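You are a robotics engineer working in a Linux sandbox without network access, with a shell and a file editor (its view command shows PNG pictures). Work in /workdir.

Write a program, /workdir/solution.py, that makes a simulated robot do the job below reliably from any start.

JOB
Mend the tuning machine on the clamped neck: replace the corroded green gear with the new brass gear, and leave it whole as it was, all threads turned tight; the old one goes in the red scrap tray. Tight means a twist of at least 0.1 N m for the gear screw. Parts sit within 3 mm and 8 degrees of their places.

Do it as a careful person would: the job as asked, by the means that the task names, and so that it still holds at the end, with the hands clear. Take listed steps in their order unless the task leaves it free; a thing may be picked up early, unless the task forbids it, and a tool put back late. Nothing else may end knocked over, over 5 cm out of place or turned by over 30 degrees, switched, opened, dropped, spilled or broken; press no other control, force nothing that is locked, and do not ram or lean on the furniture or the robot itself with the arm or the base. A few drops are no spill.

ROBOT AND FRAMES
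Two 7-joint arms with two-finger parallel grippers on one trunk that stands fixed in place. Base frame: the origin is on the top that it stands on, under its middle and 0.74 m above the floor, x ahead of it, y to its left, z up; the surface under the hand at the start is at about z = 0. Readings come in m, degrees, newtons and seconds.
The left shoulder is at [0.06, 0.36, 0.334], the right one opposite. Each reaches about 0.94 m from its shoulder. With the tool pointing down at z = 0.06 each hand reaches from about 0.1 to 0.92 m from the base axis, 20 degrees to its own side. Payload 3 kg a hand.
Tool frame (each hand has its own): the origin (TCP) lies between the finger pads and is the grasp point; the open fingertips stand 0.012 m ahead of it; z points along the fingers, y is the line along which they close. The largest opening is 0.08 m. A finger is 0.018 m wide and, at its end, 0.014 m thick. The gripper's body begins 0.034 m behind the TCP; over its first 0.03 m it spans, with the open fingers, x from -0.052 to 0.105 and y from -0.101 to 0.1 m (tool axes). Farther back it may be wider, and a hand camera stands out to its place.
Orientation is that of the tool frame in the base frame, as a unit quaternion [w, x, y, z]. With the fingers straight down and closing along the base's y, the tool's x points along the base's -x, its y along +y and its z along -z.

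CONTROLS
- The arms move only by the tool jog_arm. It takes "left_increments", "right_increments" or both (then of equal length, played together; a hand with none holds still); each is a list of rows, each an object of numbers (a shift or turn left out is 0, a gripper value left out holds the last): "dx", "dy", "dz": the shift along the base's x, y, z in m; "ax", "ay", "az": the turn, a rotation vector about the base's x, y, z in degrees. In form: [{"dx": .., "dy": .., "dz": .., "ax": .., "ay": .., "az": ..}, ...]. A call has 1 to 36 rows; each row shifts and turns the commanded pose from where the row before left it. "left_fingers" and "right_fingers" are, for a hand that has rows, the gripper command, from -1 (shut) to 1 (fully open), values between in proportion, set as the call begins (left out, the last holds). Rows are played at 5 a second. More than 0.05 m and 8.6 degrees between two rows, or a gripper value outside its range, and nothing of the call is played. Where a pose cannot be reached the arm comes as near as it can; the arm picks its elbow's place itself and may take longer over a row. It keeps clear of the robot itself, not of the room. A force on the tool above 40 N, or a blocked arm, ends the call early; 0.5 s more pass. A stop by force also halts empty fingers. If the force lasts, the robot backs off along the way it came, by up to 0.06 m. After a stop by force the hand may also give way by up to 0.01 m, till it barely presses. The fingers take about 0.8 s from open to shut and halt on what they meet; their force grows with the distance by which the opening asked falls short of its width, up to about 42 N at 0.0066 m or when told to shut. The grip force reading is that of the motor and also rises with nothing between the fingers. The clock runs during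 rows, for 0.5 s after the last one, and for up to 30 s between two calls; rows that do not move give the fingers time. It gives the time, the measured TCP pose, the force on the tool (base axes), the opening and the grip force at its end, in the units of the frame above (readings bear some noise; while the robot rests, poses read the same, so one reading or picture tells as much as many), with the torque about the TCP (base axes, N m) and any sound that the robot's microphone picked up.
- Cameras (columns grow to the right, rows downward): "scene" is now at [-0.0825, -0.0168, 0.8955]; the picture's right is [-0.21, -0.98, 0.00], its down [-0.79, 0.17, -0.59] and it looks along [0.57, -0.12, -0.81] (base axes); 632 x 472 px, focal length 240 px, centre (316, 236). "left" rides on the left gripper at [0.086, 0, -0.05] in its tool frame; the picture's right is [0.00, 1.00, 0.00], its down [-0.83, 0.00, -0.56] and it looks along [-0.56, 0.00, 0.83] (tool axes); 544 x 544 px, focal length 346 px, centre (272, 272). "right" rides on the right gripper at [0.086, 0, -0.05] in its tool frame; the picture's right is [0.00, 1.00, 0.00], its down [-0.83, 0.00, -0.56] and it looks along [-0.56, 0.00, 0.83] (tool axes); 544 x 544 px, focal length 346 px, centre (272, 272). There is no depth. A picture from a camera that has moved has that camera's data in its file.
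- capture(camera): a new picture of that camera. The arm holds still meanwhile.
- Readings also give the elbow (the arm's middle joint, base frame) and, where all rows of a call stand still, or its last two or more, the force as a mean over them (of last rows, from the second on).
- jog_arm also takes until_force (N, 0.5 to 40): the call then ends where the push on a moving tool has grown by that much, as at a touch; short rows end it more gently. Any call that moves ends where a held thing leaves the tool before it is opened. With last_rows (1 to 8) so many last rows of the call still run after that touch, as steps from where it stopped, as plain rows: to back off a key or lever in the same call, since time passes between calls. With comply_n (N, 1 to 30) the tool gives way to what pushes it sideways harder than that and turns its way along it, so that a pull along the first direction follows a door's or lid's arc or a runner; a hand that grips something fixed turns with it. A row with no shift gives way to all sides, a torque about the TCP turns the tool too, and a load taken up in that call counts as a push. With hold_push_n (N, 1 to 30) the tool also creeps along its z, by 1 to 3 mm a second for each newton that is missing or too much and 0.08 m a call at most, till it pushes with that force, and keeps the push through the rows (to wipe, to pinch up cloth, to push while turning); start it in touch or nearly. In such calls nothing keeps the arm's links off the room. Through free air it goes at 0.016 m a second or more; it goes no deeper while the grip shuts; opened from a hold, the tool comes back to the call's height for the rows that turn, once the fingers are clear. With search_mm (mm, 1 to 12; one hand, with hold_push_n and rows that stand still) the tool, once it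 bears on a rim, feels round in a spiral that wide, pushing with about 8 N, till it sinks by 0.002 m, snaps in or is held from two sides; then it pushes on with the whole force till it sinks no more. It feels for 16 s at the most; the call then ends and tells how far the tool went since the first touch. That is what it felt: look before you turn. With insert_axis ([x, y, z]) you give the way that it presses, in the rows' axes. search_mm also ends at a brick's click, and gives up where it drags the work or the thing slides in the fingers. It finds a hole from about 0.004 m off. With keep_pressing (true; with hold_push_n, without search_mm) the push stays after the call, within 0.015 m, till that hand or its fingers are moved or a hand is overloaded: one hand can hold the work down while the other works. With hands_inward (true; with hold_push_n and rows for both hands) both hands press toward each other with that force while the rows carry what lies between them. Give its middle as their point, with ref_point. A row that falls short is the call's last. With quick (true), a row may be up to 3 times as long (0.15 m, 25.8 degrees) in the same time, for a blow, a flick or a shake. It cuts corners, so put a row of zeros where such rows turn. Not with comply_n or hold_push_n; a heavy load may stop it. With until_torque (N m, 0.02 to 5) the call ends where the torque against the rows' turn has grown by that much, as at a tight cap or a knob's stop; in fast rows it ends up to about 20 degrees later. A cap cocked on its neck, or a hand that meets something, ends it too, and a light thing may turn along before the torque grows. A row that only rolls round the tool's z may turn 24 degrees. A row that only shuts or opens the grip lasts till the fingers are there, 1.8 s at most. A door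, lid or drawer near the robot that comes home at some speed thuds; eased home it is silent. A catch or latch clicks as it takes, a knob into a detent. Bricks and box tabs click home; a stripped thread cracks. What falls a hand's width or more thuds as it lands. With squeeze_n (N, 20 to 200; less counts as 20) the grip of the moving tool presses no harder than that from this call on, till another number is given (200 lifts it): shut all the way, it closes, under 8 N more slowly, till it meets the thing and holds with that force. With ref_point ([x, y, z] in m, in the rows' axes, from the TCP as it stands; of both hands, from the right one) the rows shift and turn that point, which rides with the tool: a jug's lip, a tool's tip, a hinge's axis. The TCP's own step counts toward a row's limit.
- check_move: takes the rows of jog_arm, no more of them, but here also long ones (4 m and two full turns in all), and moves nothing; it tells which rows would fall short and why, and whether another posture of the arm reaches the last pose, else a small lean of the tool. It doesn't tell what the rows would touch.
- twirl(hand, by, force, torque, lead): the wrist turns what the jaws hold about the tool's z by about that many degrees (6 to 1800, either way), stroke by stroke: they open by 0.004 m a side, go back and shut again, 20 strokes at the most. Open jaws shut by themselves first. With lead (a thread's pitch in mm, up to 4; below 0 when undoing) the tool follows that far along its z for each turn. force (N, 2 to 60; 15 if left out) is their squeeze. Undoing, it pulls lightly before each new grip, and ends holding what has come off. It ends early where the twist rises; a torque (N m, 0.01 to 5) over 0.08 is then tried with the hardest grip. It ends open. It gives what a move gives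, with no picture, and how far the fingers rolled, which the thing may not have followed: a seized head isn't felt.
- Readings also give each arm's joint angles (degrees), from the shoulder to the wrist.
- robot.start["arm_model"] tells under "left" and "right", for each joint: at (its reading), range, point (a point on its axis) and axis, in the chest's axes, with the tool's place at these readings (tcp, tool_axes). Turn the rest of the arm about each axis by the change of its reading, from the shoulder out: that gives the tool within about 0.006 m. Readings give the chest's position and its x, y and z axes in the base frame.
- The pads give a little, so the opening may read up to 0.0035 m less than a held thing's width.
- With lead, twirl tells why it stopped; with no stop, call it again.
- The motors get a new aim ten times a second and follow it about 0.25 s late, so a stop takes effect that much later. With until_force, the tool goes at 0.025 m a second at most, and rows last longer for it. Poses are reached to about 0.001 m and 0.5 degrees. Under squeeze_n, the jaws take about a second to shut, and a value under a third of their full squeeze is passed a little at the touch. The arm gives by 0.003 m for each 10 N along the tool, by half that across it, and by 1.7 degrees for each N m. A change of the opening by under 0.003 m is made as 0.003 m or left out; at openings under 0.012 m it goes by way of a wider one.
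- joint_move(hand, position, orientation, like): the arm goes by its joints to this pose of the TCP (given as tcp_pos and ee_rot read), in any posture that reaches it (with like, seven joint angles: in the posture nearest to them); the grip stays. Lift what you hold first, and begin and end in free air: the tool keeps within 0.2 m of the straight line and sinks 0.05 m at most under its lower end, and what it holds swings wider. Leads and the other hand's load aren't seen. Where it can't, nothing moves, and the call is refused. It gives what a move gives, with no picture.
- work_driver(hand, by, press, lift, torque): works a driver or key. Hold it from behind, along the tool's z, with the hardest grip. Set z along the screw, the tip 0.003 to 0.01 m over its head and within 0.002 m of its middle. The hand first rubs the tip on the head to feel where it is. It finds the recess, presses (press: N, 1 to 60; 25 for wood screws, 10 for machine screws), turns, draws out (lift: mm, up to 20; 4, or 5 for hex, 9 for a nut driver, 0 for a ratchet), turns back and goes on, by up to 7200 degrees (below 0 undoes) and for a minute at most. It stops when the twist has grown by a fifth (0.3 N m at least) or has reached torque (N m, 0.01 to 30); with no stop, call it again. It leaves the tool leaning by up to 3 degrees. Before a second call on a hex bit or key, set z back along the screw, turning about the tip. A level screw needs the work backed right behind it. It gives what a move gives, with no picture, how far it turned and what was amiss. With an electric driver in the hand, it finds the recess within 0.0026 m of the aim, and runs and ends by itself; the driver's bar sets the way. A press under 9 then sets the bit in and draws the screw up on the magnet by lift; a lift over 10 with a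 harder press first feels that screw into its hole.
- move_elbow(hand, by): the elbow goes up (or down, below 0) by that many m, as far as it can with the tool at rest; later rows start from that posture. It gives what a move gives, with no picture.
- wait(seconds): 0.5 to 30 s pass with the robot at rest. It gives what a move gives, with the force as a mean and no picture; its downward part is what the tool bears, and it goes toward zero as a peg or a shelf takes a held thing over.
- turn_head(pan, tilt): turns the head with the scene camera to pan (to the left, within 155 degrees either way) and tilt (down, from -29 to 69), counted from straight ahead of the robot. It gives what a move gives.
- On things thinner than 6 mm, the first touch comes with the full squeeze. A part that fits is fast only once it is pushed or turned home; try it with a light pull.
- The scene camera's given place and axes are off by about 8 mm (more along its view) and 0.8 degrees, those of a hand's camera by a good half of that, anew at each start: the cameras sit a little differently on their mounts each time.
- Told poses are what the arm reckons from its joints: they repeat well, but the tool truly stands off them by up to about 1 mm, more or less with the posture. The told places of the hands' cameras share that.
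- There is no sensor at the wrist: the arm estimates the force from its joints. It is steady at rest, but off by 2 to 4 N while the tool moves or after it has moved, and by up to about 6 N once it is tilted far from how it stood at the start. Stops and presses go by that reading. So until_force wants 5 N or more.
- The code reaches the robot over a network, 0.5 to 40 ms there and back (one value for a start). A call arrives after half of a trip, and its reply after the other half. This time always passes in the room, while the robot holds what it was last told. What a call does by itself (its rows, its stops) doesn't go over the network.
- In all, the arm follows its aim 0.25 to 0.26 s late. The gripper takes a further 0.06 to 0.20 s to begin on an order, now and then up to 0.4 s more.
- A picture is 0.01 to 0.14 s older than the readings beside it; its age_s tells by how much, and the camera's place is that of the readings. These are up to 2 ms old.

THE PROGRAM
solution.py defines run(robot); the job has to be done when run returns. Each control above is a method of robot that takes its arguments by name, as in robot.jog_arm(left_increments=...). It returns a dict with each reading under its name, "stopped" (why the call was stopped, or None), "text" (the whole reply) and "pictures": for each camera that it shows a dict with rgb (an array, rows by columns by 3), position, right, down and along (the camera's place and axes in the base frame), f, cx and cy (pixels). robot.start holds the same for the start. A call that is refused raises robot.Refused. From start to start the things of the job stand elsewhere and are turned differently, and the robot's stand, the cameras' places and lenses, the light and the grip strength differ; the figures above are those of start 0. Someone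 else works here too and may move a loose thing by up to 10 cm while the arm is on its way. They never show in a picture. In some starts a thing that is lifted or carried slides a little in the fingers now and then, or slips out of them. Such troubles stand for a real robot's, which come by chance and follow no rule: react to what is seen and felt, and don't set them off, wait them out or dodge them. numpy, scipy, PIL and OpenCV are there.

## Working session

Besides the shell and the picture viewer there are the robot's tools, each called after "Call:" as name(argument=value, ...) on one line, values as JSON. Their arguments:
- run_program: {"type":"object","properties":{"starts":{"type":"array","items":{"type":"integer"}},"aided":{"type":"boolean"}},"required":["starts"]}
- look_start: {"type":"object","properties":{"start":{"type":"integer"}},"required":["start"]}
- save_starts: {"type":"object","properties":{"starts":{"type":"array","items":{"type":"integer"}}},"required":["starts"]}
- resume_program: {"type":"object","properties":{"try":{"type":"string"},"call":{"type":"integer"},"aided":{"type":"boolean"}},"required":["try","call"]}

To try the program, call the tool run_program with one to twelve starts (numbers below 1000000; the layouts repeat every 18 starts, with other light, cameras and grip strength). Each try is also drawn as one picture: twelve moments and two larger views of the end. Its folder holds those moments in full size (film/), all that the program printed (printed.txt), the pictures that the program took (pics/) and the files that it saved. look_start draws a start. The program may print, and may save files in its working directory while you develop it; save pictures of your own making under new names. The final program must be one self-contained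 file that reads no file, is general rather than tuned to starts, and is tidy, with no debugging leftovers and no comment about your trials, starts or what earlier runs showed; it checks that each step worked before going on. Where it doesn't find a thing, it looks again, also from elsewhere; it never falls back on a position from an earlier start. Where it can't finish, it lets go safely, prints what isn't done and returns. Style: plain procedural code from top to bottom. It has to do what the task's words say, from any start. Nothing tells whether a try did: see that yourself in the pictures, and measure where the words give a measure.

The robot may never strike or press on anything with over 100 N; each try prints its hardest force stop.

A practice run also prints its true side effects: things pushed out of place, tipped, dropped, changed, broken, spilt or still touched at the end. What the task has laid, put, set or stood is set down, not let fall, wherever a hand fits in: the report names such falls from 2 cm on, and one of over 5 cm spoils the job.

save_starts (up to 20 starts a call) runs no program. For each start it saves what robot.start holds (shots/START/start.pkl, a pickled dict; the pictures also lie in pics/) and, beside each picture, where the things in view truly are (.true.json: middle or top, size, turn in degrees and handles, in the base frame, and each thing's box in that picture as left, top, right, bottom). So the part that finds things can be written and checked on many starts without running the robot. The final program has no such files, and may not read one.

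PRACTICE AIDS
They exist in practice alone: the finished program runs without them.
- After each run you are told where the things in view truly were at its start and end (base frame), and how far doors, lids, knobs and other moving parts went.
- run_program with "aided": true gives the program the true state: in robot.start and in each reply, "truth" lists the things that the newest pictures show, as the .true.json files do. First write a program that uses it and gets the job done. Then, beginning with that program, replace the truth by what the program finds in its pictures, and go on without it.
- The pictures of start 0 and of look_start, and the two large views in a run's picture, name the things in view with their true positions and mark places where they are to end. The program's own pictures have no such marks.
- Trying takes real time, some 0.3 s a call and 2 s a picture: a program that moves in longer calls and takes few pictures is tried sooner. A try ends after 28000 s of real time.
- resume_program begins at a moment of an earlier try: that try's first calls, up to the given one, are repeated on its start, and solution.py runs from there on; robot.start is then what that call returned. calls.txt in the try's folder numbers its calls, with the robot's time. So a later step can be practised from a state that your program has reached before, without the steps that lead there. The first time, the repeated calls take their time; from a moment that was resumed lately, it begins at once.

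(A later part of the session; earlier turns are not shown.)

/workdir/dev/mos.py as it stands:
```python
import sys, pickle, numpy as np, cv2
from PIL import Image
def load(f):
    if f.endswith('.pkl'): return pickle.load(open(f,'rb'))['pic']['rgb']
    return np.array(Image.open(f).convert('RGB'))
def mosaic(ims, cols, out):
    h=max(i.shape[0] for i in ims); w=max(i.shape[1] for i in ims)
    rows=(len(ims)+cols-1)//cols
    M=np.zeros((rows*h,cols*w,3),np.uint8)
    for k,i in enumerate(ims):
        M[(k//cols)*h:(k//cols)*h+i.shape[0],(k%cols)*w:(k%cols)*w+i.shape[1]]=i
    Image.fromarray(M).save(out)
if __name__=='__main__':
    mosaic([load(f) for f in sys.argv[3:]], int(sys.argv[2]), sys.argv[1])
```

View /workdir/pics/d153.png

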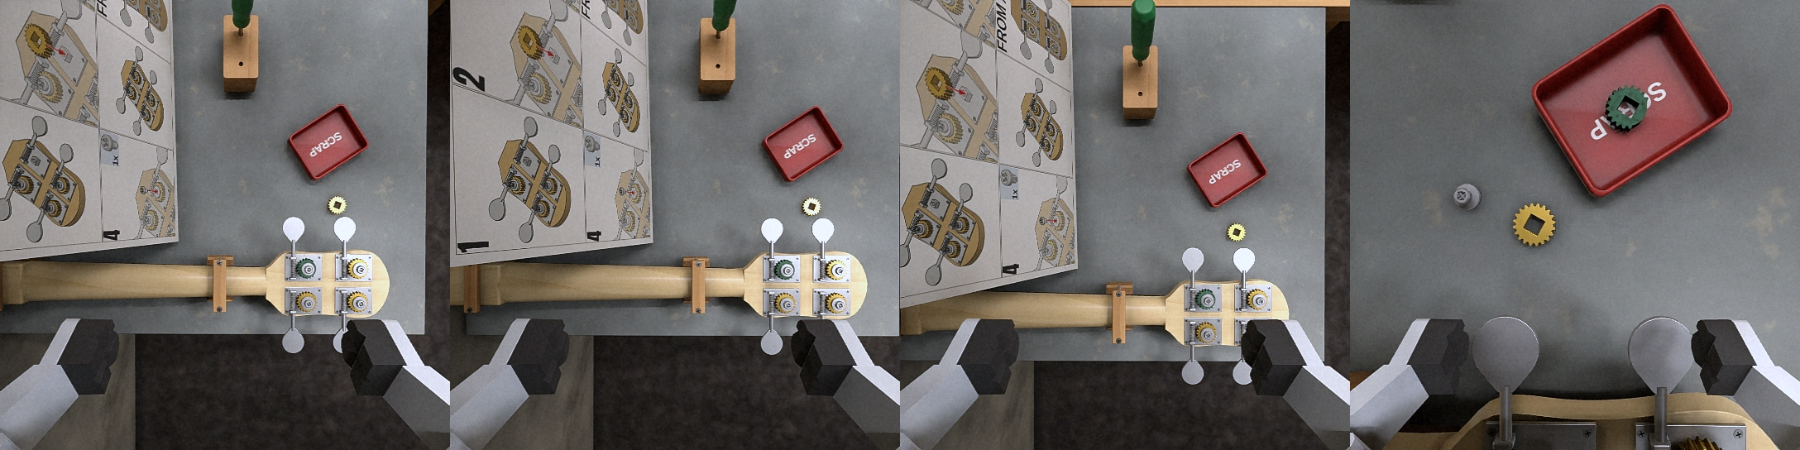

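```bash
cd /workdir && ls && wc -l src/*.py && cat src/f_room.py src/g_parts.py
```

```text
dev
pics
runs
shots
solution.py
src
start0
  123 src/a_head.py
   95 src/b_move.py
  141 src/c_cam.py
  109 src/d_fit.py
   86 src/e_find.py
  191 src/f_room.py
  161 src/g_parts.py
  179 src/h_carry.py
   55 src/i_screw.py
  218 src/j_driver.py
  158 src/z_run.py
 1516 total


# -------------------------------------------------------------------------- keeping clear of things
# An obstacle is an array of small balls, a row for each: its middle and its radius.

def as_balls(points, radius):
    return np.column_stack([points, np.full(len(points), radius)])


def all_obstacles():
    return np.vstack([np.zeros((0, 4)), *ROOM["obstacles"].values()])


def box_points(box):
    """Points on a box's faces."""
    steps = [np.linspace(low, high, 2 + int((high - low) / 0.005)) for low, high in zip(box[::2], box[1::2])]
    points = np.stack(np.meshgrid(*steps), -1).reshape(-1, 3)
    return points[(np.isclose(points, box[::2]) | np.isclose(points, box[1::2])).any(1)]


def machine_points():
    points = [box_points(box) for box in MACHINE_BOXES] + [disc_points(key, KEY_RADIUS, KEY_THICK) for key in KEYS]
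    for post in POSTS[1:]:
        for radius, thick, top in ((GEAR_RADIUS, GEAR_THICK, GEAR_TOP), (WASHER_RADIUS, WASHER_THICK, WASHER_TOP),
                                   (HEAD_RADIUS, HEAD_THICK, HEAD_TOP)):
            points.append(disc_points(post + (top - thick / 2) * UP, radius, thick))
    return machine_to_room(np.vstack(points + [disc_points((PLATE_TOP + GEAR_THICK / 2) * UP, 0.005, GEAR_THICK)]))


def stereo_points(views):
    """Points on whatever shows a pattern in the first view, by trying each height against the other views."""
    details = []
    for view in views:
        levels = np.log(view["rgb"].mean(2) + 20)
        details.append(np.dstack([blurred(levels, 1.2) - blurred(levels, 4), unhidden(view)]))
    pixels = np.dstack(np.meshgrid(*[np.arange(0, count, 2) for count in views[0]["rgb"].shape[1::-1]]))
    own, shown = np.moveaxis(sample(details[0], pixels), -1, 0)
    top = camera(views[0])[0][2]
    heights = top - 1 / np.linspace(1 / (top + 0.01), 1 / (top - 0.3), 90)
    scores = np.ones((len(heights), *own.shape), np.float32)
    for k, z in enumerate(heights):
        for view, detail in zip(views[1:], details[1:]):
            other, also_shown = np.moveaxis(sample(detail, project(view, on_level(views[0], pixels, z))), -1, 0)
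            alike = 2 * blurred(own * other, 3) / (blurred(own * own + other * other, 3) + 1e-4)
            scores[k] = np.minimum(scores[k], alike * shown * also_shown)
    best, level = scores.max(0), scores.argmax(0)
    rival = (scores * (np.abs(np.arange(len(heights))[:, None, None] - level) > 4)).max(0)
    sure = (best > 0.75) & (rival < best - 0.15) & (np.abs(own) > 0.02)
    return on_level(views[0], pixels[sure], heights[level[sure], None])


def map_obstacles(view_sets):
    """The machine from its known shape, and all other tall things from the pictures."""
    points = np.vstack([stereo_points(views) for views in view_sets])
    x, y, z = room_to_machine(points).T
    points = points[(z > 0.035) & ~((x > -0.1) & (y > -0.16) & (z < 0.1))]
    cells, counts = np.unique(np.round(points / 0.008), axis=0, return_counts=True)
    ROOM["obstacles"].update(machine=as_balls(machine_points(), 0.001),
                             tall=as_balls(cells[counts >= 3] * 0.008, 0.007))


def forearm_points(place, axes):
    """Points inside the wrist and the forearm, which leave the hand's axis toward the elbow."""
    top = place - 0.21 * axes[:, 2]
    elbow = SHOULDER + 0.3 * UP + 0.3 * (top - SHOULDER) * [1, 1, 0]
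    side = unit(np.cross(axes[:, 2], elbow - top))
    wrist = top + 0.088 * np.cross(side, axes[:, 2])
    return np.array([wrist + along * unit(elbow - wrist) + aside * side for along in (0, 0.07, 0.14)
                     for aside in (-0.06, 0, 0.06)])


def clearance(pose, gap, floor=0.0):
    """The least room round the hand in this pose, up to 0.02. The fingers alone may come near the level floor."""
    place, axes, enough = pose[0], hand_axes(*pose[1:]), 0.02
    balls, arm = all_obstacles(), forearm_points(place, axes)
    boxes = np.array(HAND_BOXES + finger_boxes(gap))
    low, high = boxes[:, None, ::2], boxes[:, None, 1::2]
    local = (balls[:, :3] - place) @ axes
    near = (balls[:, 2] > floor) & ((local > low.min(0) - 2 * enough) & (local < high.max(0) + 2 * enough)).all(1)
    to_hand = np.linalg.norm(np.maximum(np.maximum(low - local[near], local[near] - high), 0), axis=-1) - balls[near, 3]
    tall = balls[balls[:, 2] > arm[:, 2].min() - FOREARM_RADIUS - 2 * enough]
    to_arm = np.linalg.norm(arm[:, None] - tall[:, :3], axis=-1) - FOREARM_RADIUS - tall[:, 3]
    body = boxes[:len(HAND_BOXES)].reshape(-1, 3, 2)
    to_floor = place[2] + (body * axes[2, :, None]).min(2).sum(1).min() - floor - 0.002
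    return min(to_hand.min(initial=enough), to_arm.min(initial=enough), to_floor)


def travel(robot, goal):
    """Go to a pose in free air: up, across at the lowest level that is clear, and down."""
    def lifted(pose):
        return (at_height(pose[0], max(level, pose[0][2])), *pose[1:])

    start = hand_pose()
    for level in np.arange(min(start[0][2], goal[0][2]), SAFE_HEIGHT + 0.01, 0.01).tolist() or [SAFE_HEIGHT]:
        if all(clearance(pose, HAND["gap"]) > TRAVEL_MARGIN
               for pose in [lifted(start)] + poses_between(lifted(start), lifted(goal), 0.012)):
            break
    return ((level <= start[0][2] or move(robot, lifted(start))) and move(robot, lifted(goal))
            and (level <= goal[0][2] or move(robot, goal, 0.005, until_force=10)))


def rise(robot):
    move(robot, (at_height(HAND["place"], max(HAND["place"][2], SAFE_HEIGHT)), HAND["yaw"], HAND["tilt"]))


def tuck_elbow(robot):
    """Unwind the shoulder, in steps that keep the hand from dipping, if its first and third joints have wound up.

    Wound up, they swing the elbow out to the wall as soon as the hand comes near to the shoulder.
    """
    for _ in range(ATTEMPTS):
        if abs(HAND["posture"]["like"][2] - ELBOW_TUCK) > ELBOW_TUCK:
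            rise(robot)
            first, second, third, *rest = HAND["posture"]["like"]
            turn = float(np.clip(ELBOW_TUCK - third, -35, 35))
            take_posture(robot, HAND["posture"] | {"like": [first - turn, second, third + turn, *rest]})


def look(robot, target, distance, yaw=0, tilt=CAMERA_LEAN):
    """A view of the target from this distance, or from farther back where the hand needs the room."""
    axes = hand_axes(yaw, tilt)
    for distance in np.arange(distance, distance + 0.3, 0.01):
        pose = (target - axes @ (CAMERA_PLACE + distance * turned("y", -CAMERA_LEAN)[:, 2]), yaw, tilt)
        if clearance(pose, HAND["gap"]) > TRAVEL_MARGIN:
            break
    travel(robot, pose)
    return take_view(robot)


def way_in(pose, gap, floor):
    """A place from which the hand can come straight to this pose, itself open to above; None if there is none."""
    back = -hand_axes(*pose[1:])[:, 2]
    sideways = turned("z", pose[1])[:, 0] * np.copysign(1, pose[2] or -1)
    for way in (0.035 * UP, 0.045 * back, 0.045 * sideways + 0.012 * UP):
        path = [way * part for part in np.linspace(0, 1, 8)] + [way + z * UP for z in np.arange(0.01, 0.15, 0.01)]
        if all(clearance((pose[0] + shift, *pose[1:]), gap, floor) >= 0 for shift in path):
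            return pose[0] + way
    return None


# ------------------------------------------------------------------------- surveying the work place

def find_green_gears(robot):
    """Yield each place where something like the green gear is seen from high over the table."""
    for x, y in ((0.5, -0.14), (0.5, 0.08), (0.5, -0.36), (0.68, -0.14), (0.32, -0.14)):
        view = look(robot, np.array([x, y, 0]), SURVEY_HEIGHT)
        grey = np.median(view["rgb"][60:360, 150:400].reshape(-1, 3), 0)
        ROOM["white"] = ROOM["white"] * grey.mean() / grey
        view["rgb"] *= grey.mean() / grey
        for pixel in sorted(green_rings(view), key=lambda pixel: np.linalg.norm(pixel - view["middle"])):
            yield on_level(view, pixel, GEAR_TOP)


def stereo_views(robot, middle):
    return [look(robot, ROOM["origin"] + middle + shift, SURVEY_HEIGHT)
            for shift in (NONE, [0, -0.04, 0], [-0.04, 0, 0])]


def stands_on_post(views):
    """Whether these views agree on a green ring at the height of a gear on its post."""
    nearest = []
    for view in views:
        expected = project(view, ROOM["origin"] + GEAR_TOP * UP)
        nearest += sorted(green_rings(view), key=lambda pixel: np.linalg.norm(pixel - expected))[:1]
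    if len(nearest) < len(views):
        return False
    place, miss = crossing(views, nearest)
    return miss < 4 and abs(place[2] - GEAR_TOP) < 0.04 and flat_distance(place, ROOM["origin"]) < 0.03


def survey(robot):
    """Find the machine, map what stands round it and calibrate the camera on it."""
    park_left_hand(robot)
    grip(robot, WIDE_OPEN)
    rise(robot)
    for place in find_green_gears(robot):
        ROOM.update(origin=at_height(place, 0), heading=0.0, mount=np.zeros(7))
        near = stereo_views(robot, [-0.06, -0.11, 0])
        if not stands_on_post(near):
            continue
        far = stereo_views(robot, [-0.26, -0.14, 0])
        map_obstacles([near, far])
        top = ROOM["origin"] + GEAR_TOP * UP
        views = [look(robot, top, distance, yaw, tilt) for distance, yaw, tilt in
                 ((0.15, 0, CAMERA_LEAN), (0.16, -30, 0), (0.2, 20, 0), (0.16, 60, 0), (0.15, 90, CAMERA_LEAN),
                  (0.16, 110, 0), (0.2, 150, 0), (0.16, 185, 0))]
        if calibrate(views):
            map_obstacles([near, far])
            return
        rise(robot)
    raise Unfinished("no green gear was found on a headstock")


# -------------------------------------------------------------------------------- finding the parts

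def round_spots(view, radius, z):
    """The places on a level where the picture best shows a circle of this radius, with their scores."""
    cell = 0.0007
    grid = level_grid(on_level(view, view["middle"], z), 0.2, cell)
    pixels = project(view, grid)
    levels = blurred(np.log(sample(view["rgb"], pixels) + 20), 1.4)
    x, y = (cv2.Sobel(levels, cv2.CV_32F, *order, scale=1 / 8) for order in ((0, 1), (1, 0)))
    weight = cv2.erode(sample(unhidden(view, z), pixels), disc(7)) / ((x * x + y * y).mean(2) + 0.02 ** 2)
    offsets = level_grid(NONE, radius + 2 * cell, cell)
    ring = np.exp(-((np.linalg.norm(offsets, axis=2) - radius) / cell) ** 2)
    doubled = 2 * np.arctan2(offsets[..., 1], offsets[..., 0])
    scores = (cv2.filter2D((x * x - y * y).mean(2) * weight, -1, ring * np.cos(doubled))
              + cv2.filter2D((2 * x * y).mean(2) * weight, -1, ring * np.sin(doubled))) / ring.sum()
    peaks = (scores == cv2.dilate(scores, disc(15))) & (scores > 0.2)
    return list(zip(scores[peaks], grid[peaks]))


def greenness(views, place):
    """The green share of the upper face of a gear at this place."""
    face = place + np.column_stack([circle(0.0105, 24), np.full(24, GEAR_THICK / 2)])
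    return max(sample(colour(view, "green"), project(view, face[None])).mean() for view in views)


def on_other_post(place):
    return place[2] > MACHINE_UNDERSIDE and flat_distance(POSTS[1:], room_to_machine(place)).min() < 0.005


def floor_under(place):
    return PLATE_TOP if place[2] > PLATE_TOP - 0.005 else TRAY_FLOOR if depth_in_tray(place) > 0 else 0


def resting_pose(name, views, place):
    """The pose of a part that lies near this place, level or leaning, and its score."""
    radius, thick = SIZES[name]
    spin = 0 if name == "washer" else 45
    pose, score = fit_part(name, views, (place, np.eye(3)), (0.002, 0.002, 0.009), (0, 0, spin))
    leaning, leaning_score = fit_part(name, views, pose, (0.002, 0.002, 0.005), (35, 35, spin / 2))
    lowest = leaning[0][2] - thick / 2 * leaning[1][2, 2] - radius * np.sin(np.radians(lean(leaning[1])))
    if leaning_score > score + 0.06 and lean(leaning[1]) > 8 and -0.002 < lowest - floor_under(leaning[0]) < 0.012:
        return leaning, leaning_score
    bottom = pose[0][2] - thick / 2
    level = GEAR_TOP if abs(bottom - GEAR_TOP) < 0.003 else floor_under(pose[0])
    if level == PLATE_TOP and bottom > level + 0.003:  # on some other part of the machine
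        return pose, score
    return fit_part(name, views, (at_height(pose[0], level + thick / 2), pose[1]), (0.002, 0.002, 0), (0, 0, spin / 10))


def likely_places(name, views):
    """Places on the table or the headstock where the views show a round thing of the part's size, the best first."""
    radius, thick = SIZES[name]
    ring = ring_edges(circle(radius - 0.0007, 40), thick / 2, 1)
    found = []
    for view in views:
        for level in (0.002 + thick, PLATE_TOP + 0.004 + thick):
            for _, spot in sorted(round_spots(view, radius - 0.0007, level), key=lambda spot: -spot[0])[:12]:
                tops = on_level(view, project(view, spot), level + np.linspace(-0.008, 0.016, 25)[:, None])
                middles = tops - thick / 2 * UP
                scores = edge_scores(ring, views, middles, np.tile(np.eye(3), (len(tops), 1, 1)), blur=0.001)
                found.append((-scores.max(), *middles[scores.argmax()]))
    return np.reshape(sorted(found), (-1, 4))[:, 1:]


def part_in_views(name, views, hints, least):
    """The part's pose, or None if nothing in these views fits it with the least score. Hints are tried first."""
    tried, best = [], (None, least)
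    for place in [*hints, *likely_places(name, views)]:
        if (on_other_post(place) or any(np.linalg.norm(place - other) < 0.005 for other in tried)
                or name != "washer" and (greenness(views, place) > 0.3) != (name == "old gear")):
            continue
        tried.append(place)
        pose, score = resting_pose(name, views, place)
        if score > best[1] and not on_other_post(pose[0]):
            best = pose, score
        if len(tried) == 10 or best[1] > LEAST_SCORE[name] + 0.1:
            break
    return best[0]


def keep_part(name, pose):
    radius, thick = SIZES[name]
    ROOM["places"][name] = pose[0]
    ROOM["obstacles"][name] = as_balls(np.vstack([disc_points(pose[0], radius, thick), pose[0] + 0.011 * UP]), 0.001)


def glimpses(robot, name):
    """Yield places where the part may be: where it was last, then what wider views suggest."""
    if name in ROOM["places"]:
        yield ROOM["places"][name]
    for x, y, distance, tilt in SEARCH_VIEWS:
        target = machine_to_room([x, y, 0])
        sides = sorted((-0.03, 0.03), key=lambda side: abs(target[1] + side - HAND["place"][1]))
        views = [look(robot, target + [0, side, 0], distance, 0, tilt) for side in sides]
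        pose = part_in_views(name, views, [], 0.85 * LEAST_SCORE[name])
        if pose is not None:
            yield pose[0]


def locate(robot, name):
    """The part's pose, and the close views that show it."""
    grip(robot, WIDE_OPEN)
    for place in glimpses(robot, name):
        for _ in range(3):
            views = [look(robot, place + [0, side, 0], 0.16, 0, tilt)
                     for side, tilt in ((0.03, CAMERA_LEAN), (-0.03, CAMERA_LEAN), (0, 0))]
            pose = part_in_views(name, views, [place], LEAST_SCORE[name])
            if pose is None:
                break
            if flat_distance(pose[0], place) < 0.025:
                keep_part(name, pose)
                return pose, views
            place = pose[0]
    raise Unfinished(f"the {name} is nowhere to be seen")


def tray_in_view(view):
    """Keep the tray's middle, axes and half sizes if this view shows it whole enough."""
    for pixels in blobs(colour(view, "red"), 9, 500)[:3]:
        middle, size, angle = cv2.minAreaRect(on_level(view, pixels, TRAY_RIM - 0.002)[:, :2].astype(np.float32) * 1000)
        if 70 < min(size) < 92 and 90 < max(size) < 114:
            middle, axes, (x, y) = np.r_[middle, 0] / 1000, turned("z", angle), np.array(size) / 2000 - 0.002
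            walls = box_points((-x, x, -y, y, 0, TRAY_RIM - 0.002))
            walls = walls[np.isclose(np.abs(walls[:, :2]), (x, y)).any(1)]
            ROOM["tray"] = middle, axes, np.array([x, y])
            ROOM["obstacles"]["tray"] = as_balls(middle + walls @ axes.T, 0.004)
            return True
    return False


def find_tray(robot):
    """Look down on the work place; the view also tells where the table is."""
    grip(robot, WIDE_OPEN)
    for x, y in ((-0.15, 0), (-0.08, 0.05), (-0.25, 0.05), (-0.15, -0.1), (-0.15, 0.15)):
        view = look(robot, machine_to_room([x, y, 0]), 0.32)
        if tray_in_view(view):
            return view
    raise Unfinished("the red tray is nowhere to be seen")


def depth_in_tray(place):
    """How far inside the tray's walls a place lies; below 0 outside."""
    middle, axes, half = ROOM["tray"]
    return (half - np.abs((place - middle) @ axes)[..., :2]).min(-1)


def free_spots(view):
    """Places on the open table where the upright hand has room, the nearest to the post first."""
    spots = level_grid(machine_to_room([-0.17, 0, 0]), 0.16, 0.02).reshape(-1, 3)
    around = spots[:, None] + np.column_stack([circle(0.06, 12), np.zeros(12)])
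    grey = blurred(view["rgb"].mean(2), 2)
    spots = spots[sample(grey, project(view, around)).min(1) > 0.4 * np.median(grey[60:360, 150:400])]
    balls = all_obstacles()[:, :3]
    costs = []
    for spot in spots[depth_in_tray(spots) < 0]:
        room = flat_distance(balls, spot).min()
        if room > 0.025 and clearance((spot + FINGERTIP * UP, ROOM["heading"], 0), 0.04) > 0.008:
            costs.append((flat_distance(spot, ROOM["origin"]) + 3 * max(0.06 - room, 0), *spot))
    return np.reshape(sorted(costs), (-1, 4))[:, 1:]
```

```bash
cd /workdir && cat src/a_head.py src/b_move.py src/h_carry.py
```

```text
"""Replace the corroded green gear of a tuning machine with the new brass one.

The right hand does the work and its camera does the looking. Lengths are in
metres and angles in degrees. Places are in the room's frame, which is the base
frame as the calibrated camera sees it. A part's pose is a pair (place, axes);
the hand's is a place, a yaw and a tilt about the line along which it closes.
The machine's frame has its origin on the table under the green gear's post,
with y along the neck toward the head's end.
"""
from contextlib import suppress
from itertools import islice, product

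import cv2
import numpy as np
from scipy.optimize import least_squares
from scipy.spatial.transform import Rotation

UP = np.array([0.0, 0.0, 1.0])
NONE = np.zeros(3)

# The hand, in its tool frame. A box is (x from, to, y from, to, z from, to).
FINGERTIP, FINGER_HALF_WIDTH, WIDE_OPEN = 0.012, 0.009, 0.08
CAMERA_PLACE = np.array([0.086, 0.0, -0.05])
CAMERA_LEAN = 34.25  # with the tool tilted by this much the camera looks straight down
YAW_RANGE = (-55, 195)  # well inside the wrist's limits
HAND_BOXES = [(-0.027, 0.027, -0.105, 0.105, -0.05, -0.032), (-0.034, 0.034, -0.105, 0.105, -0.115, -0.045),
              (-0.054, -0.028, -0.018, 0.018, -0.086, -0.043), (0.03, 0.112, -0.02, 0.02, -0.092, -0.043),
              (-0.047, 0.047, -0.047, 0.047, -0.25, -0.11)]
ELBOW_TUCK = 20  # the third joint's angle with which the elbow keeps off the wall
SHOULDER, FOREARM_RADIUS = np.array([0.06, -0.36, 0.334]), 0.055

SAFE_HEIGHT = 0.35  # the hand clears everything on the table from here up
SURVEY_HEIGHT = 0.46  # the camera's, with the hand above the safe height
TRAVEL_MARGIN = 0.014  # leaves room for a part in the jaws
TILTS = (0, -12, 15, 30, 45)  # those tried where the hand is cramped
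TOUCH = 6  # newtons
SCREW_OPENING, DRIVER_OPENING = 0.016, 0.046
HEAD_GRIP = 0.0028  # how far the fingertips reach down the side of the screw's head
TWIST_AIM, TWIST_SURE = 0.25, 0.17  # N m; both leave a margin over what is asked, since the readings are rough
TWIST_READINGS, TWIST_STEP = 12, 2  # a twist is the mean of so many readings, so many degrees apart
GEAR_LEAD = 3  # the gear is left turned this far against the way in which the screw will drag it
RAKE_RUN = 0.115  # the driver comes from this far back when it has to fish for a gear
SLOW_STROKES = 8  # without the driver, each of these draws the seated screw a little tighter
ATTEMPTS = 8
LEAST_SCORE = {"old gear": 0.3, "new gear": 0.3, "washer": 0.5, "driver": 0.4}  # a worse fit is not the part
STILL_THERE = 0.3  # the least score of a part that is seen again where it was

# The parts' sizes.
GEAR_RADIUS, GEAR_ROOT, GEAR_HOLE, GEAR_THICK, GEAR_TEETH = 0.014, 0.012, 0.0106, 0.008, 20
WASHER_RADIUS, WASHER_THICK = 0.009, 0.004
HEAD_RADIUS, HEAD_THICK = 0.0055, 0.004
THREAD_LENGTH, THREAD_STROKES = 0.004, 7  # from the thread's mouth to the seat
TRAY_FLOOR, TRAY_RIM = 0.004, 0.022
HANDLE_RADIUS, DRIVER_LENGTH, SHAFT_LENGTH = 0.0125, 0.155, 0.068  # the radius is to the flats of the six-sided handle
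DRIVER_GRIP, DRIVER_CARRY = 0.129, 0.243  # from the tip up to where it is held, and the hand's height with it
HANDLE_TOP = 0.149  # the height at which the standing driver's flats end
HOLE_RADIUS, HOLE_BOTTOM, BLOCK_TOP = 0.0035, 0.004, 0.046  # the block in which the driver stands
SIZES = {"old gear": (GEAR_RADIUS, GEAR_THICK), "new gear": (GEAR_RADIUS, GEAR_THICK),
         "washer": (WASHER_RADIUS, WASHER_THICK), "driver": (HANDLE_RADIUS, DRIVER_LENGTH)}

# The headstock, in the machine's frame: its four posts, and the small screws that hold their plates.
MACHINE_UNDERSIDE, PLATE_TOP = 0.04, 0.062
GEAR_TOP = PLATE_TOP + GEAR_THICK
WASHER_TOP = GEAR_TOP + WASHER_THICK
HEAD_TOP = WASHER_TOP + HEAD_THICK
POSTS = np.array([[x, y, 0.0] for x in (0, 0.046) for y in (0, 0.070)])
PLATE_SCREWS = np.array([post + [x, y, 0.0629] for post in POSTS for x in (-0.015, 0.015) for y in (-0.0261, 0.0187)])
MACHINE_BOXES = [(-0.022, 0.068, -0.052, 0.113, MACHINE_UNDERSIDE, PLATE_TOP),  # the headstock
                 (0, 0.046, -0.16, -0.05, 0.02, 0.066), (-0.018, 0.062, -0.142, -0.098, 0, 0.076),  # neck and clamp
                 *[(-0.016, 0.062, y - 0.022, y - 0.0135, PLATE_TOP, 0.071) for y in (0, 0.070)],  # the worms
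                 *[(-0.04, 0.086, y - 0.02, y - 0.016, 0.064, 0.069) for y in (0, 0.070)]]  # their shafts
KEYS = np.array([[x, y - 0.018, 0.067] for x in (-0.055, 0.101) for y in (0, 0.070)])
KEY_RADIUS, KEY_THICK = 0.0155, 0.006

# Where parts are sought: x and y in the machine's frame, the camera's distance and the hand's tilt.
SEARCH_VIEWS = ((-0.15, 0, 0.25, CAMERA_LEAN), (-0.04, 0.02, 0.17, -10), (-0.01, 0.02, 0.25, CAMERA_LEAN),
                (-0.2, 0.1, 0.25, CAMERA_LEAN), (-0.2, -0.08, 0.25, CAMERA_LEAN), (-0.03, -0.07, 0.17, -10),
                (-0.03, 0.12, 0.17, 0), (-0.32, 0.03, 0.25, CAMERA_LEAN))
DRIVER_VIEWS = ((-0.28, -0.05), (-0.28, 0.15), (-0.1, 0.05))

HAND = {}  # the right hand's latest readings
ROOM = {}  # what has been measured of the room and of the camera


class Unfinished(Exception):
    """The job cannot be carried on."""


def unit(v):
    return np.asarray(v, float) / np.linalg.norm(v)


def turned(axis, degrees):
    return Rotation.from_euler(axis, degrees, degrees=True).as_matrix()


def wrapped(angle, period):
    return (angle + period / 2) % period - period / 2


def at_height(place, z):
    return np.array([place[0], place[1], z])


def flat_distance(a, b):
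    return np.linalg.norm((np.asarray(a) - b)[..., :2], axis=-1)


def heading(axes):
    return np.degrees(np.arctan2(axes[1, 0], axes[0, 0]))


def lean(axes):
    """The angle between a part's own axis and the upright."""
    return np.degrees(np.arccos(np.clip(axes[2, 2], -1, 1)))


def machine_to_room(points):
    return ROOM["origin"] + np.asarray(points) @ turned("z", ROOM["heading"]).T


def room_to_machine(points):
    return (np.asarray(points) - ROOM["origin"]) @ turned("z", ROOM["heading"])


# ---------------------------------------------------------------------------------- moving the hand

def hand_axes(yaw, tilt):
    return turned("yz", [tilt, yaw]) @ np.diag([-1.0, 1.0, -1.0])


def note(reply):
    """Keep a reply's readings; True if its call ran to the end."""
    axes = Rotation.from_quat(np.roll(reply["right_ee_rot"], -1)).as_matrix()
    middle = np.mean(YAW_RANGE)
    yaw = middle + wrapped(np.degrees(np.arctan2(-axes[0, 1], axes[1, 1])) - middle, 360)
    back = -turned("z", -yaw) @ axes[:, 2]
    HAND.update(place=np.array(reply["right_tcp_pos"]) + ROOM["offset"], axes=axes, yaw=yaw,
                tilt=np.degrees(np.arctan2(back[0], back[2])), gap=reply["right_finger_gap"],
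                twist=reply["right_wrist_torque"][2], stopped=reply.get("stopped"),
                posture={"position": list(reply["right_tcp_pos"]), "orientation": list(reply["right_ee_rot"]),
                         "like": list(reply["right_joint angles"])})
    return not HAND["stopped"]


def row(shift=NONE, turn=NONE):
    return dict(zip(("dx", "dy", "dz", "ax", "ay", "az"), map(float, np.r_[shift, turn])))


def jog(robot, rows, **options):
    return all(note(robot.jog_arm(right_increments=rows[k:k + 36], **options)) for k in range(0, len(rows), 36))


def grip(robot, gap):
    """Drive the jaws to this opening; a stop by force halts them, so they are told again."""
    return any(jog(robot, [row()] * 2, right_fingers=float(np.clip(gap / 0.04 - 1, -1, 1))) for _ in range(3))


def poses_between(start, goal, step):
    """Hand poses on the straight way from one to another, the first left out."""
    count = max(1, np.linalg.norm(goal[0] - start[0]) / step, np.hypot(goal[1] - start[1], goal[2] - start[2]) / 7.5)
    return [tuple(a + (b - a) * part for a, b in zip(start, goal))
            for part in np.linspace(0, 1, int(np.ceil(count)) + 1)[1:]]


def hand_pose():
    return HAND["place"], HAND["yaw"], HAND["tilt"]


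def rows_through(poses):
    rows, place, axes = [], HAND["place"], HAND["axes"]
    for goal, yaw, tilt in poses:
        rows.append(row(goal - place, Rotation.from_matrix(hand_axes(yaw, tilt) @ axes.T).as_rotvec(degrees=True)))
        place, axes = goal, hand_axes(yaw, tilt)
    return rows


def move(robot, pose, step=0.025, **options):
    """Go straight to a pose; True if the hand got there."""
    return (jog(robot, rows_through(poses_between(hand_pose(), pose, step)), **options)
            and np.linalg.norm(HAND["place"] - pose[0]) < 0.008)


def rows_along(shift, step):
    count = max(1, int(np.ceil(np.linalg.norm(shift) / step)))
    return [row(np.asarray(shift) / count)] * count


def slide(robot, shift, step=0.025, **options):
    """Shift the hand without turning it; True if nothing stopped it."""
    return jog(robot, rows_along(shift, step), **options)


def ease(robot, shift, slow=0.004):
    """Shift the hand, the last stretch slowly, till it touches something; True if it touched nothing."""
    last = unit(shift) * min(slow, np.linalg.norm(shift))
    return jog(robot, rows_along(shift - last, 0.003) + rows_along(last, 0.0007), until_force=TOUCH)


def in_reach(robot, pose):
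    poses = poses_between(hand_pose(), pose, 0.05)
    reply = robot.check_move(right_increments=rows_through(poses[::-1][::1 + len(poses) // 30][::-1]))
    return not any("fall short" in key for key in reply)


def take_posture(robot, posture):
    """Go by the joints, through free air; unlike a straight way, this cannot swing the elbow out."""
    with suppress(robot.Refused):
        note(robot.joint_move(hand="right", **posture))


def park_left_hand(robot):
    """Up, and out to its own side."""
    place = np.array(robot.start["left_tcp_pos"])
    for goal in (at_height(place, max(place[2], SAFE_HEIGHT)), np.array([0.45, 0.38, SAFE_HEIGHT])):
        count = 1 + int(np.linalg.norm(goal - place) / 0.04)
        note(robot.jog_arm(left_increments=[row((goal - place) / count)] * count))
        place = goal


# ------------------------------------------------------------------------------ picking and placing
# A plan is the hand's pose at the part, the place from which it comes in, and the jaws' opening.

def plan_hand(robot, name, bottom, yaws, tilts):
    """A plan for jaws round a part that rests on the place bottom, with the first of the tilts that fits; or None."""
    radius, thick = SIZES[name]
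    floor = bottom[2] + 0.001
    for tilt in tilts:
        height = thick / 6 + FINGERTIP * np.cos(np.radians(tilt)) + FINGER_HALF_WIDTH * abs(np.sin(np.radians(tilt)))
        options = []
        for yaw in yaws:
            for gap in (2 * radius + 0.009, 2 * radius + 0.004):
                pose = (bottom + height * UP, yaw, tilt)
                room = clearance(pose, gap, floor)
                if room >= 0:
                    options.append((min(room, 0.008) + 0.1 * gap - 1e-5 * abs(yaw - 70), pose, gap))
        for _, pose, gap in sorted(options, key=lambda option: -option[0])[:6]:
            hover = way_in(pose, gap, floor)
            if hover is not None and in_reach(robot, pose):
                return pose, hover, gap
    return None


def yaws_from(yaw, period):
    return np.arange(YAW_RANGE[0] + (yaw - YAW_RANGE[0]) % period, YAW_RANGE[1], period)


def plan_grasp(robot, name, pose, square=False):
    """A plan to grip a part by its rim; with square, upright and along the sides of a gear's hole."""
    ROOM["obstacles"].pop(name, None)
    bottom = pose[0] - SIZES[name][1] / 2 * UP
    bottom[2] = max(bottom[2], 0)
    if square:
        return plan_hand(robot, name, bottom, yaws_from(heading(pose[1]), 90), (0,))
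    if lean(pose[1]) > 10:  # only its level diameter offers upright faces
        level = np.degrees(np.arctan2(pose[1][1, 2], pose[1][0, 2]))
        yaws = np.concatenate([yaws_from(level + aside, 180) for aside in (0, -15, 15)])
        return plan_hand(robot, name, bottom, yaws, TILTS) or plan_hand(robot, name, bottom, yaws_from(0, 10), TILTS)
    return plan_hand(robot, name, bottom, yaws_from(ROOM["heading"], 10), TILTS)


def holding(name):
    return 2 * SIZES[name][0] - 0.006 < HAND["gap"] < 2 * SIZES[name][0] + 0.002


def take_hold(robot, name, part, plan):
    """Come in, make sure that the part still lies there, and shut the jaws on it."""
    (place, yaw, tilt), hover, gap = plan
    grip(robot, gap)
    if not travel(robot, (hover, yaw, tilt)):
        return False
    view = take_view(robot)
    seen, score = fit_part(name, [view], part, (0.003, 0.003, 0), (0, 0, 0 if name == "washer" else 6))
    if score < STILL_THERE:
        return False
    middle = HAND["place"] + seen[0] - tool_place(view)
    goal = middle + place - part[0]
    slide(robot, goal + hover - place - HAND["place"])
    low = part[0][2] < 0.75 * WASHER_THICK  # no room for an error in height, so the fingertips feel for the table
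    if not ease(robot, goal - HAND["place"]) or low and not ease(robot, -0.005 * UP):
        slide(robot, 0.001 * UP)
    if np.linalg.norm(HAND["place"] - goal) < 0.0035:
        HAND["load"] = (middle - HAND["place"]) @ HAND["axes"] * [1, 0, 1]
        grip(robot, 0)
        if holding(name):
            return True
        grip(robot, gap)
    slide(robot, hover - place)
    return False


def still_holding(name):
    """Whether the part is in the jaws; if it has left them, it is to be sought under the hand."""
    if not holding(name):
        ROOM["places"][name], HAND["part"] = at_height(HAND["place"], 0.03), None
    return holding(name)


def pick_up(robot, name, part, plan):
    """True if the part is lifted. Without a plan it is only brought within the hand's reach."""
    if plan is None:
        rake_out(robot, name, part[0])
        return False
    if not take_hold(robot, name, part, plan):
        return False
    HAND.update(part=name, square_yaw=HAND["yaw"] + ROOM["heading"] - heading(part[1]))
    slide(robot, plan[1] - plan[0][0], 0.004, until_force=12)
    return still_holding(name)


def let_go(robot, name, gap, way):
    keep_part(name, (HAND["place"] + HAND["axes"] @ HAND["load"], np.eye(3)))
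    grip(robot, gap)
    HAND["part"] = None
    slide(robot, way, 0.012)


def set_down(robot, name, choices, yaws):
    """Set the held part down by touch, on the first choice of place and tilt where the hand fits in."""
    plans = filter(None, (plan_hand(robot, name, bottom, yaws, (tilt,)) for bottom, tilt in choices))
    for (place, yaw, tilt), hover, gap in islice(plans, 4):
        if travel(robot, (hover, yaw, tilt)) and move(robot, (place + 0.008 * UP, yaw, tilt), 0.004, until_force=TOUCH):
            slide(robot, -0.014 * UP, 0.0008, until_force=TOUCH)
        if not still_holding(name):
            return False
        if np.linalg.norm(HAND["place"] - place) < 0.01:
            let_go(robot, name, gap, hover - HAND["place"])
            return True
        slide(robot, hover - HAND["place"] + 0.01 * UP, 0.004)
    raise Unfinished(f"there is no room to set the {name} down")


def centre_over(robot, seen, point):
    """Shift the hand sideways till this point of its frame is over the place that the function seen finds in a view.

    Returns that place's height as the views show it.
    """
    heights = []
    for _ in range(3):
        view = take_view(robot)
        place = seen(view)
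        heights.append(place[2])
        miss = at_height(place - tool_place(view) - view["tool"] @ point, 0)
        if np.linalg.norm(miss) < 0.0004:
            break
        slide(robot, miss, 0.003, until_force=10)
    return np.mean(heights)


def square_up_gear(robot):
    """See how the gear lies in the jaws, and turn the hand so that it is level and square to the post."""
    view = take_view(robot)
    expected = (tool_place(view) + view["tool"] @ HAND["load"], view["tool"] @ np.diag([-1.0, 1, -1]))
    (place, axes), score = fit_part("new gear", [view], expected, (0.001, 0.001, 0.0005), (1, 3, 12))
    slid, slid_score = fit_part("new gear", [view], expected, (0.006, 0.001, 0.005), (1, 14, 12))
    if slid_score > score + 0.1:
        (place, axes), score = slid, slid_score
    HAND["load"] = (place - tool_place(view)) @ view["tool"]
    slant = np.degrees(np.arcsin(axes[2, 0]))
    yaw = HAND["yaw"] + wrapped(ROOM["heading"] - heading(axes), 90)
    return score > STILL_THERE and move(robot, (HAND["place"], yaw, HAND["tilt"] + slant * (abs(slant) > 3)))


def put_on_post(robot, name, seat):
    """Lower the held part over the post till its underside rests at the height seat; True if it was left there."""
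    radius, thick = SIZES[name]
    over = ROOM["origin"] + (seat + FINGERTIP + 0.02) * UP
    if travel(robot, (over, ROOM["heading"] + 90, 0)) and holding(name) and (name == "washer" or square_up_gear(robot)):
        centre_over(robot, post_seen, HAND["load"])
        resting = seat + thick / 2 - (HAND["axes"] @ HAND["load"])[2]
        ease(robot, (resting - 0.004 - HAND["place"][2]) * UP, 0.017)
        if name != "washer" and holding(name) and HAND["place"][2] > resting + 0.003:
            jog(robot, [row()] * 3, hold_push_n=9, search_mm=2)
        if holding(name) and HAND["place"][2] < resting + (0.007 if name == "washer" else 0.004):
            if name != "washer":
                jog(robot, [row(turn=GEAR_LEAD * UP)])
            let_go(robot, name, 2 * radius + 0.004, 0.03 * UP)
            return True
        slide(robot, (over[2] - HAND["place"][2]) * UP, 0.004)
    if still_holding(name):
        lay_aside(robot, name)
    return False


def lay_aside(robot, name):
    """Set the held part down on the open table; a gear with its hole square to the post."""
    yaws = yaws_from(0, 15) if name == "washer" else yaws_from(HAND["square_yaw"], 90)
    return set_down(robot, name, product(free_spots(ROOM["table view"]), [HAND["tilt"]]), yaws)


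def lay_in_tray(robot, name):
    """Deep in the tray and level if possible; where the keys cramp the hand, tilted or from just above the floor."""
    spots = level_grid(ROOM["tray"][0] + TRAY_FLOOR * UP, 0.036, 0.006).reshape(-1, 3)
    spots = sorted(spots[depth_in_tray(spots) > GEAR_RADIUS + 0.006], key=lambda spot: -depth_in_tray(spot))
    choices = [(spot + height * UP, HAND["tilt"] + tilt)
               for tilt, height, spot in product((0, -12, 15, 25, 35), (0, 0.005, 0.01), spots)]
    return set_down(robot, name, choices, yaws_from(ROOM["heading"], 15))
```

```bash
cd /workdir && ls runs/057* | head -30; cat dev/off.py; cat dev/full.py; cat dev/s5.py; cat dev/build.sh
```

```text
runs/057_start132:
calls.txt
film
film.png
jm624.pkl
jm832.pkl
log.txt
pics
printed.txt
room.pkl
solution.py
tw456.pkl
tw485.pkl
tw500.pkl
tw560.pkl
tw575.pkl
tw609.pkl
tw624.pkl
tw681.pkl
tw707.pkl
tw722.pkl
tw763.pkl
tw778.pkl
tw817.pkl
tw832.pkl
v001.pkl
v002.pkl
v003.pkl
v004.pkl
v005.pkl
import sys,glob,pickle,json,time,os
sys.path.insert(0,'/workdir/dev')
from mos import load, mosaic
import numpy as np
np.set_printoptions(precision=4, suppress=True, linewidth=170)
for _f in sorted(glob.glob('/workdir/src/*.py')): exec(compile(open(_f).read(),_f,'exec'))
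def reset(): ROOM.clear(); ROOM.update(mount=np.zeros(7),white=np.ones(3,np.float32),offset=np.zeros(3),obstacles={},places={},droop=0.0009)
reset()
def V(f):
    d=pickle.load(open(f,'rb')); HAND.update(gap=d.get('gap') or 0.08,place=np.array(d['pose'][0])+ROOM['offset']); v=make_view(d['pic']); v['truth']=d.get('truth'); return v
def R(run,name='room'):
    reset(); ROOM.update(pickle.load(open(f'/workdir/runs/{run}/{name}.pkl','rb')))
def W(run,k): return V(f'/workdir/runs/{run}/v{k:03d}.pkl')
def T(v,name):
    for t in v['truth'] or []:
        if name in t['name']: return t
STARTS=(0,3,6,8,9,11,12,13,15,16,2,10)
def overlay(v,items,centre,half=50,zoom=4,gain=1.3):
    q=np.round(project(v,centre)).astype(int); pad=np.pad(np.clip(v['rgb']*gain,0,255).astype(np.uint8),((300,300),(300,300),(0,0)))
    q=np.clip(q,-200,700)
    im=cv2.resize(pad[300+q[1]-half:300+q[1]+half,300+q[0]-half:300+q[0]+half],None,fx=zoom,fy=zoom,interpolation=cv2.INTER_CUBIC)
    for (shape,pose),col in zip(items,[(255,0,0),(0,255,255),(255,0,255),(0,0,255)]):
        P=pose[0]+shape[:,:3]@pose[1].T; s=camera(v)[0]-P; a=(s*(shape[:,6:9]@pose[1].T)).sum(1)>0; b=(s*(shape[:,9:12]@pose[1].T)).sum(1)>0
        for p in project(v,P[np.where(shape[:,12]>0,a!=b,a|b)]): cv2.circle(im,tuple(np.round((p-q+half+0.5)*zoom-0.5).astype(int).tolist()),1,col,-1)
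    return im
for _n in ('survey look_things_over undo_screw take_off_screw scrap_old_gear fit_new_gear put_back_screw tighten_screw locate pick_up set_down put_on_post square_up_gear turn_screw find_tray').split(): trace(_n, True)
for _n in ('calibrate stands_on_post part_in_views plan_grasp take_hold on_post post_seen feel_head fit_part screw_in_washer resting_pose').split(): trace(_n)
def after(name, *names):
    f = globals()[name]
    def g(*a, **k):
        r = f(*a, **k); tell(*names); save_room(); return r
    globals()[name] = g
def _locate(robot, name, f=locate):
    r = f(robot, name)
    tell(*{'washer': ('washer', 'gear screw'), 'old gear': ('corroded',), 'new gear': ('brass',)}[name]); save_room(); return r
locate = _locate
after('turn_screw', 'gear screw'); after('square_up_gear', 'brass')
def _move(robot, pose, *a, f=move, **k):
    r = f(robot, pose, *a, **k)
    if not r and not HAND['stopped']: log('SHORT', fmt(pose), fmt(hand_pose()))
    return r
move = _move
for _n in 'find_driver plan_driver take_driver drive_screw put_back_driver'.split(): trace(_n, True)
N = 'green cross screwdriver'
def true_driver(tag):
    t = _D['truth'].get(N); c = np.array(t['centre'])
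    log('   TRUE', tag, 'centre in hand', np.round((c - HAND['place'] + ROOM['offset']) * 1e3, 1), 'room', mm(c), 'yaw', t['yaw'], 'tilt', t['tilt'], t['foot_top_z'], 'gap', HAND['gap'], 'screw', _D['truth']['gear screw']['yaw'])
def lower_tip(robot, *a, f=lower_tip):
    true_driver('load ' + str(np.round(HAND['axes'] @ HAND['load'] * 1e3, 1))); return f(robot, *a)
def fit_shape(shape, *a, f=fit_shape, **k):
    r = f(shape, *a, **k)
    if (shape is HOLE and r[1] < 0.8) or (shape is BLADE and not k and r[1] < 0.6): log('fit', fmt(r))
    return r
def jog(robot, rows, f=jog, **k):
    r = f(robot, rows, **k)
    if 'ref_point' in k and len(rows) == 1: _D.setdefault('tw', []).append((HAND['yaw'], HAND['twist'], _D['last']['right_force'][2], HAND['place'][2], _D['truth']['gear screw']['yaw']))
    elif _D.get('tw'):
        a = np.array(_D.pop('tw')); a = np.vstack([a] * 6) if len(a) < 6 else a; n = len(a) // 6 * 6; b = a[len(a) - n:].reshape(-1, 6, 5).mean(1); pickle.dump(a, open('tw%d.pkl' % _D['calls'], 'wb'))
        log('to yaw %d' % a[-1, 0], 'tw ', np.round(b[:, 1] * 100).astype(int), 'sd %.3f' % (np.diff(a[:, 1]).std() / 1.41), 'Fz', np.round(b[[0, -1], 2]).astype(int), 'z', np.round(b[[0, -1], 3] * 1e3, 1))
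    return r
trace('idle_twist'); trace('run_screw_home', True); trace('rake_out', True); trace('plan_rake')
def note(reply, f=note):
    _D['static'] = reply['right_wrist_torque'][2] if not _D.get('tw') else _D.get('static'); return f(reply)
def tighten_screw(robot, f=tighten_screw):
    try: f(robot)
    finally:
        true_driver('end'); tell('brass', 'washer', 'gear screw')
def run(robot, f=run):
    f(Spy(robot)); log('END')

def run(robot):
    robot = Spy(robot)
    ROOM.update(pickle.load(open('/workdir/runs/054_start83/room.pkl', 'rb'))); HAND['part'] = None
    note(robot.start); ROOM['places']['new gear'] = at_height(HAND['place'], 0.03); ROOM['obstacles'].pop('new gear', 0)
    for step in (fit_new_gear, put_back_screw, run_screw_home, tighten_screw): step(robot)
    withdraw(robot)
#!/bin/bash
# build.sh            -> final program ; build.sh dev/x.py -> sources + wrapper + x
cd /workdir
if [ -z "$1" ]; then cat src/*.py > solution.py; else cat src/*.py dev/wrap.py "$@" > solution.py; fi
python -c "import ast;ast.parse(open('/workdir/solution.py').read())" && wc -l solution.py
```

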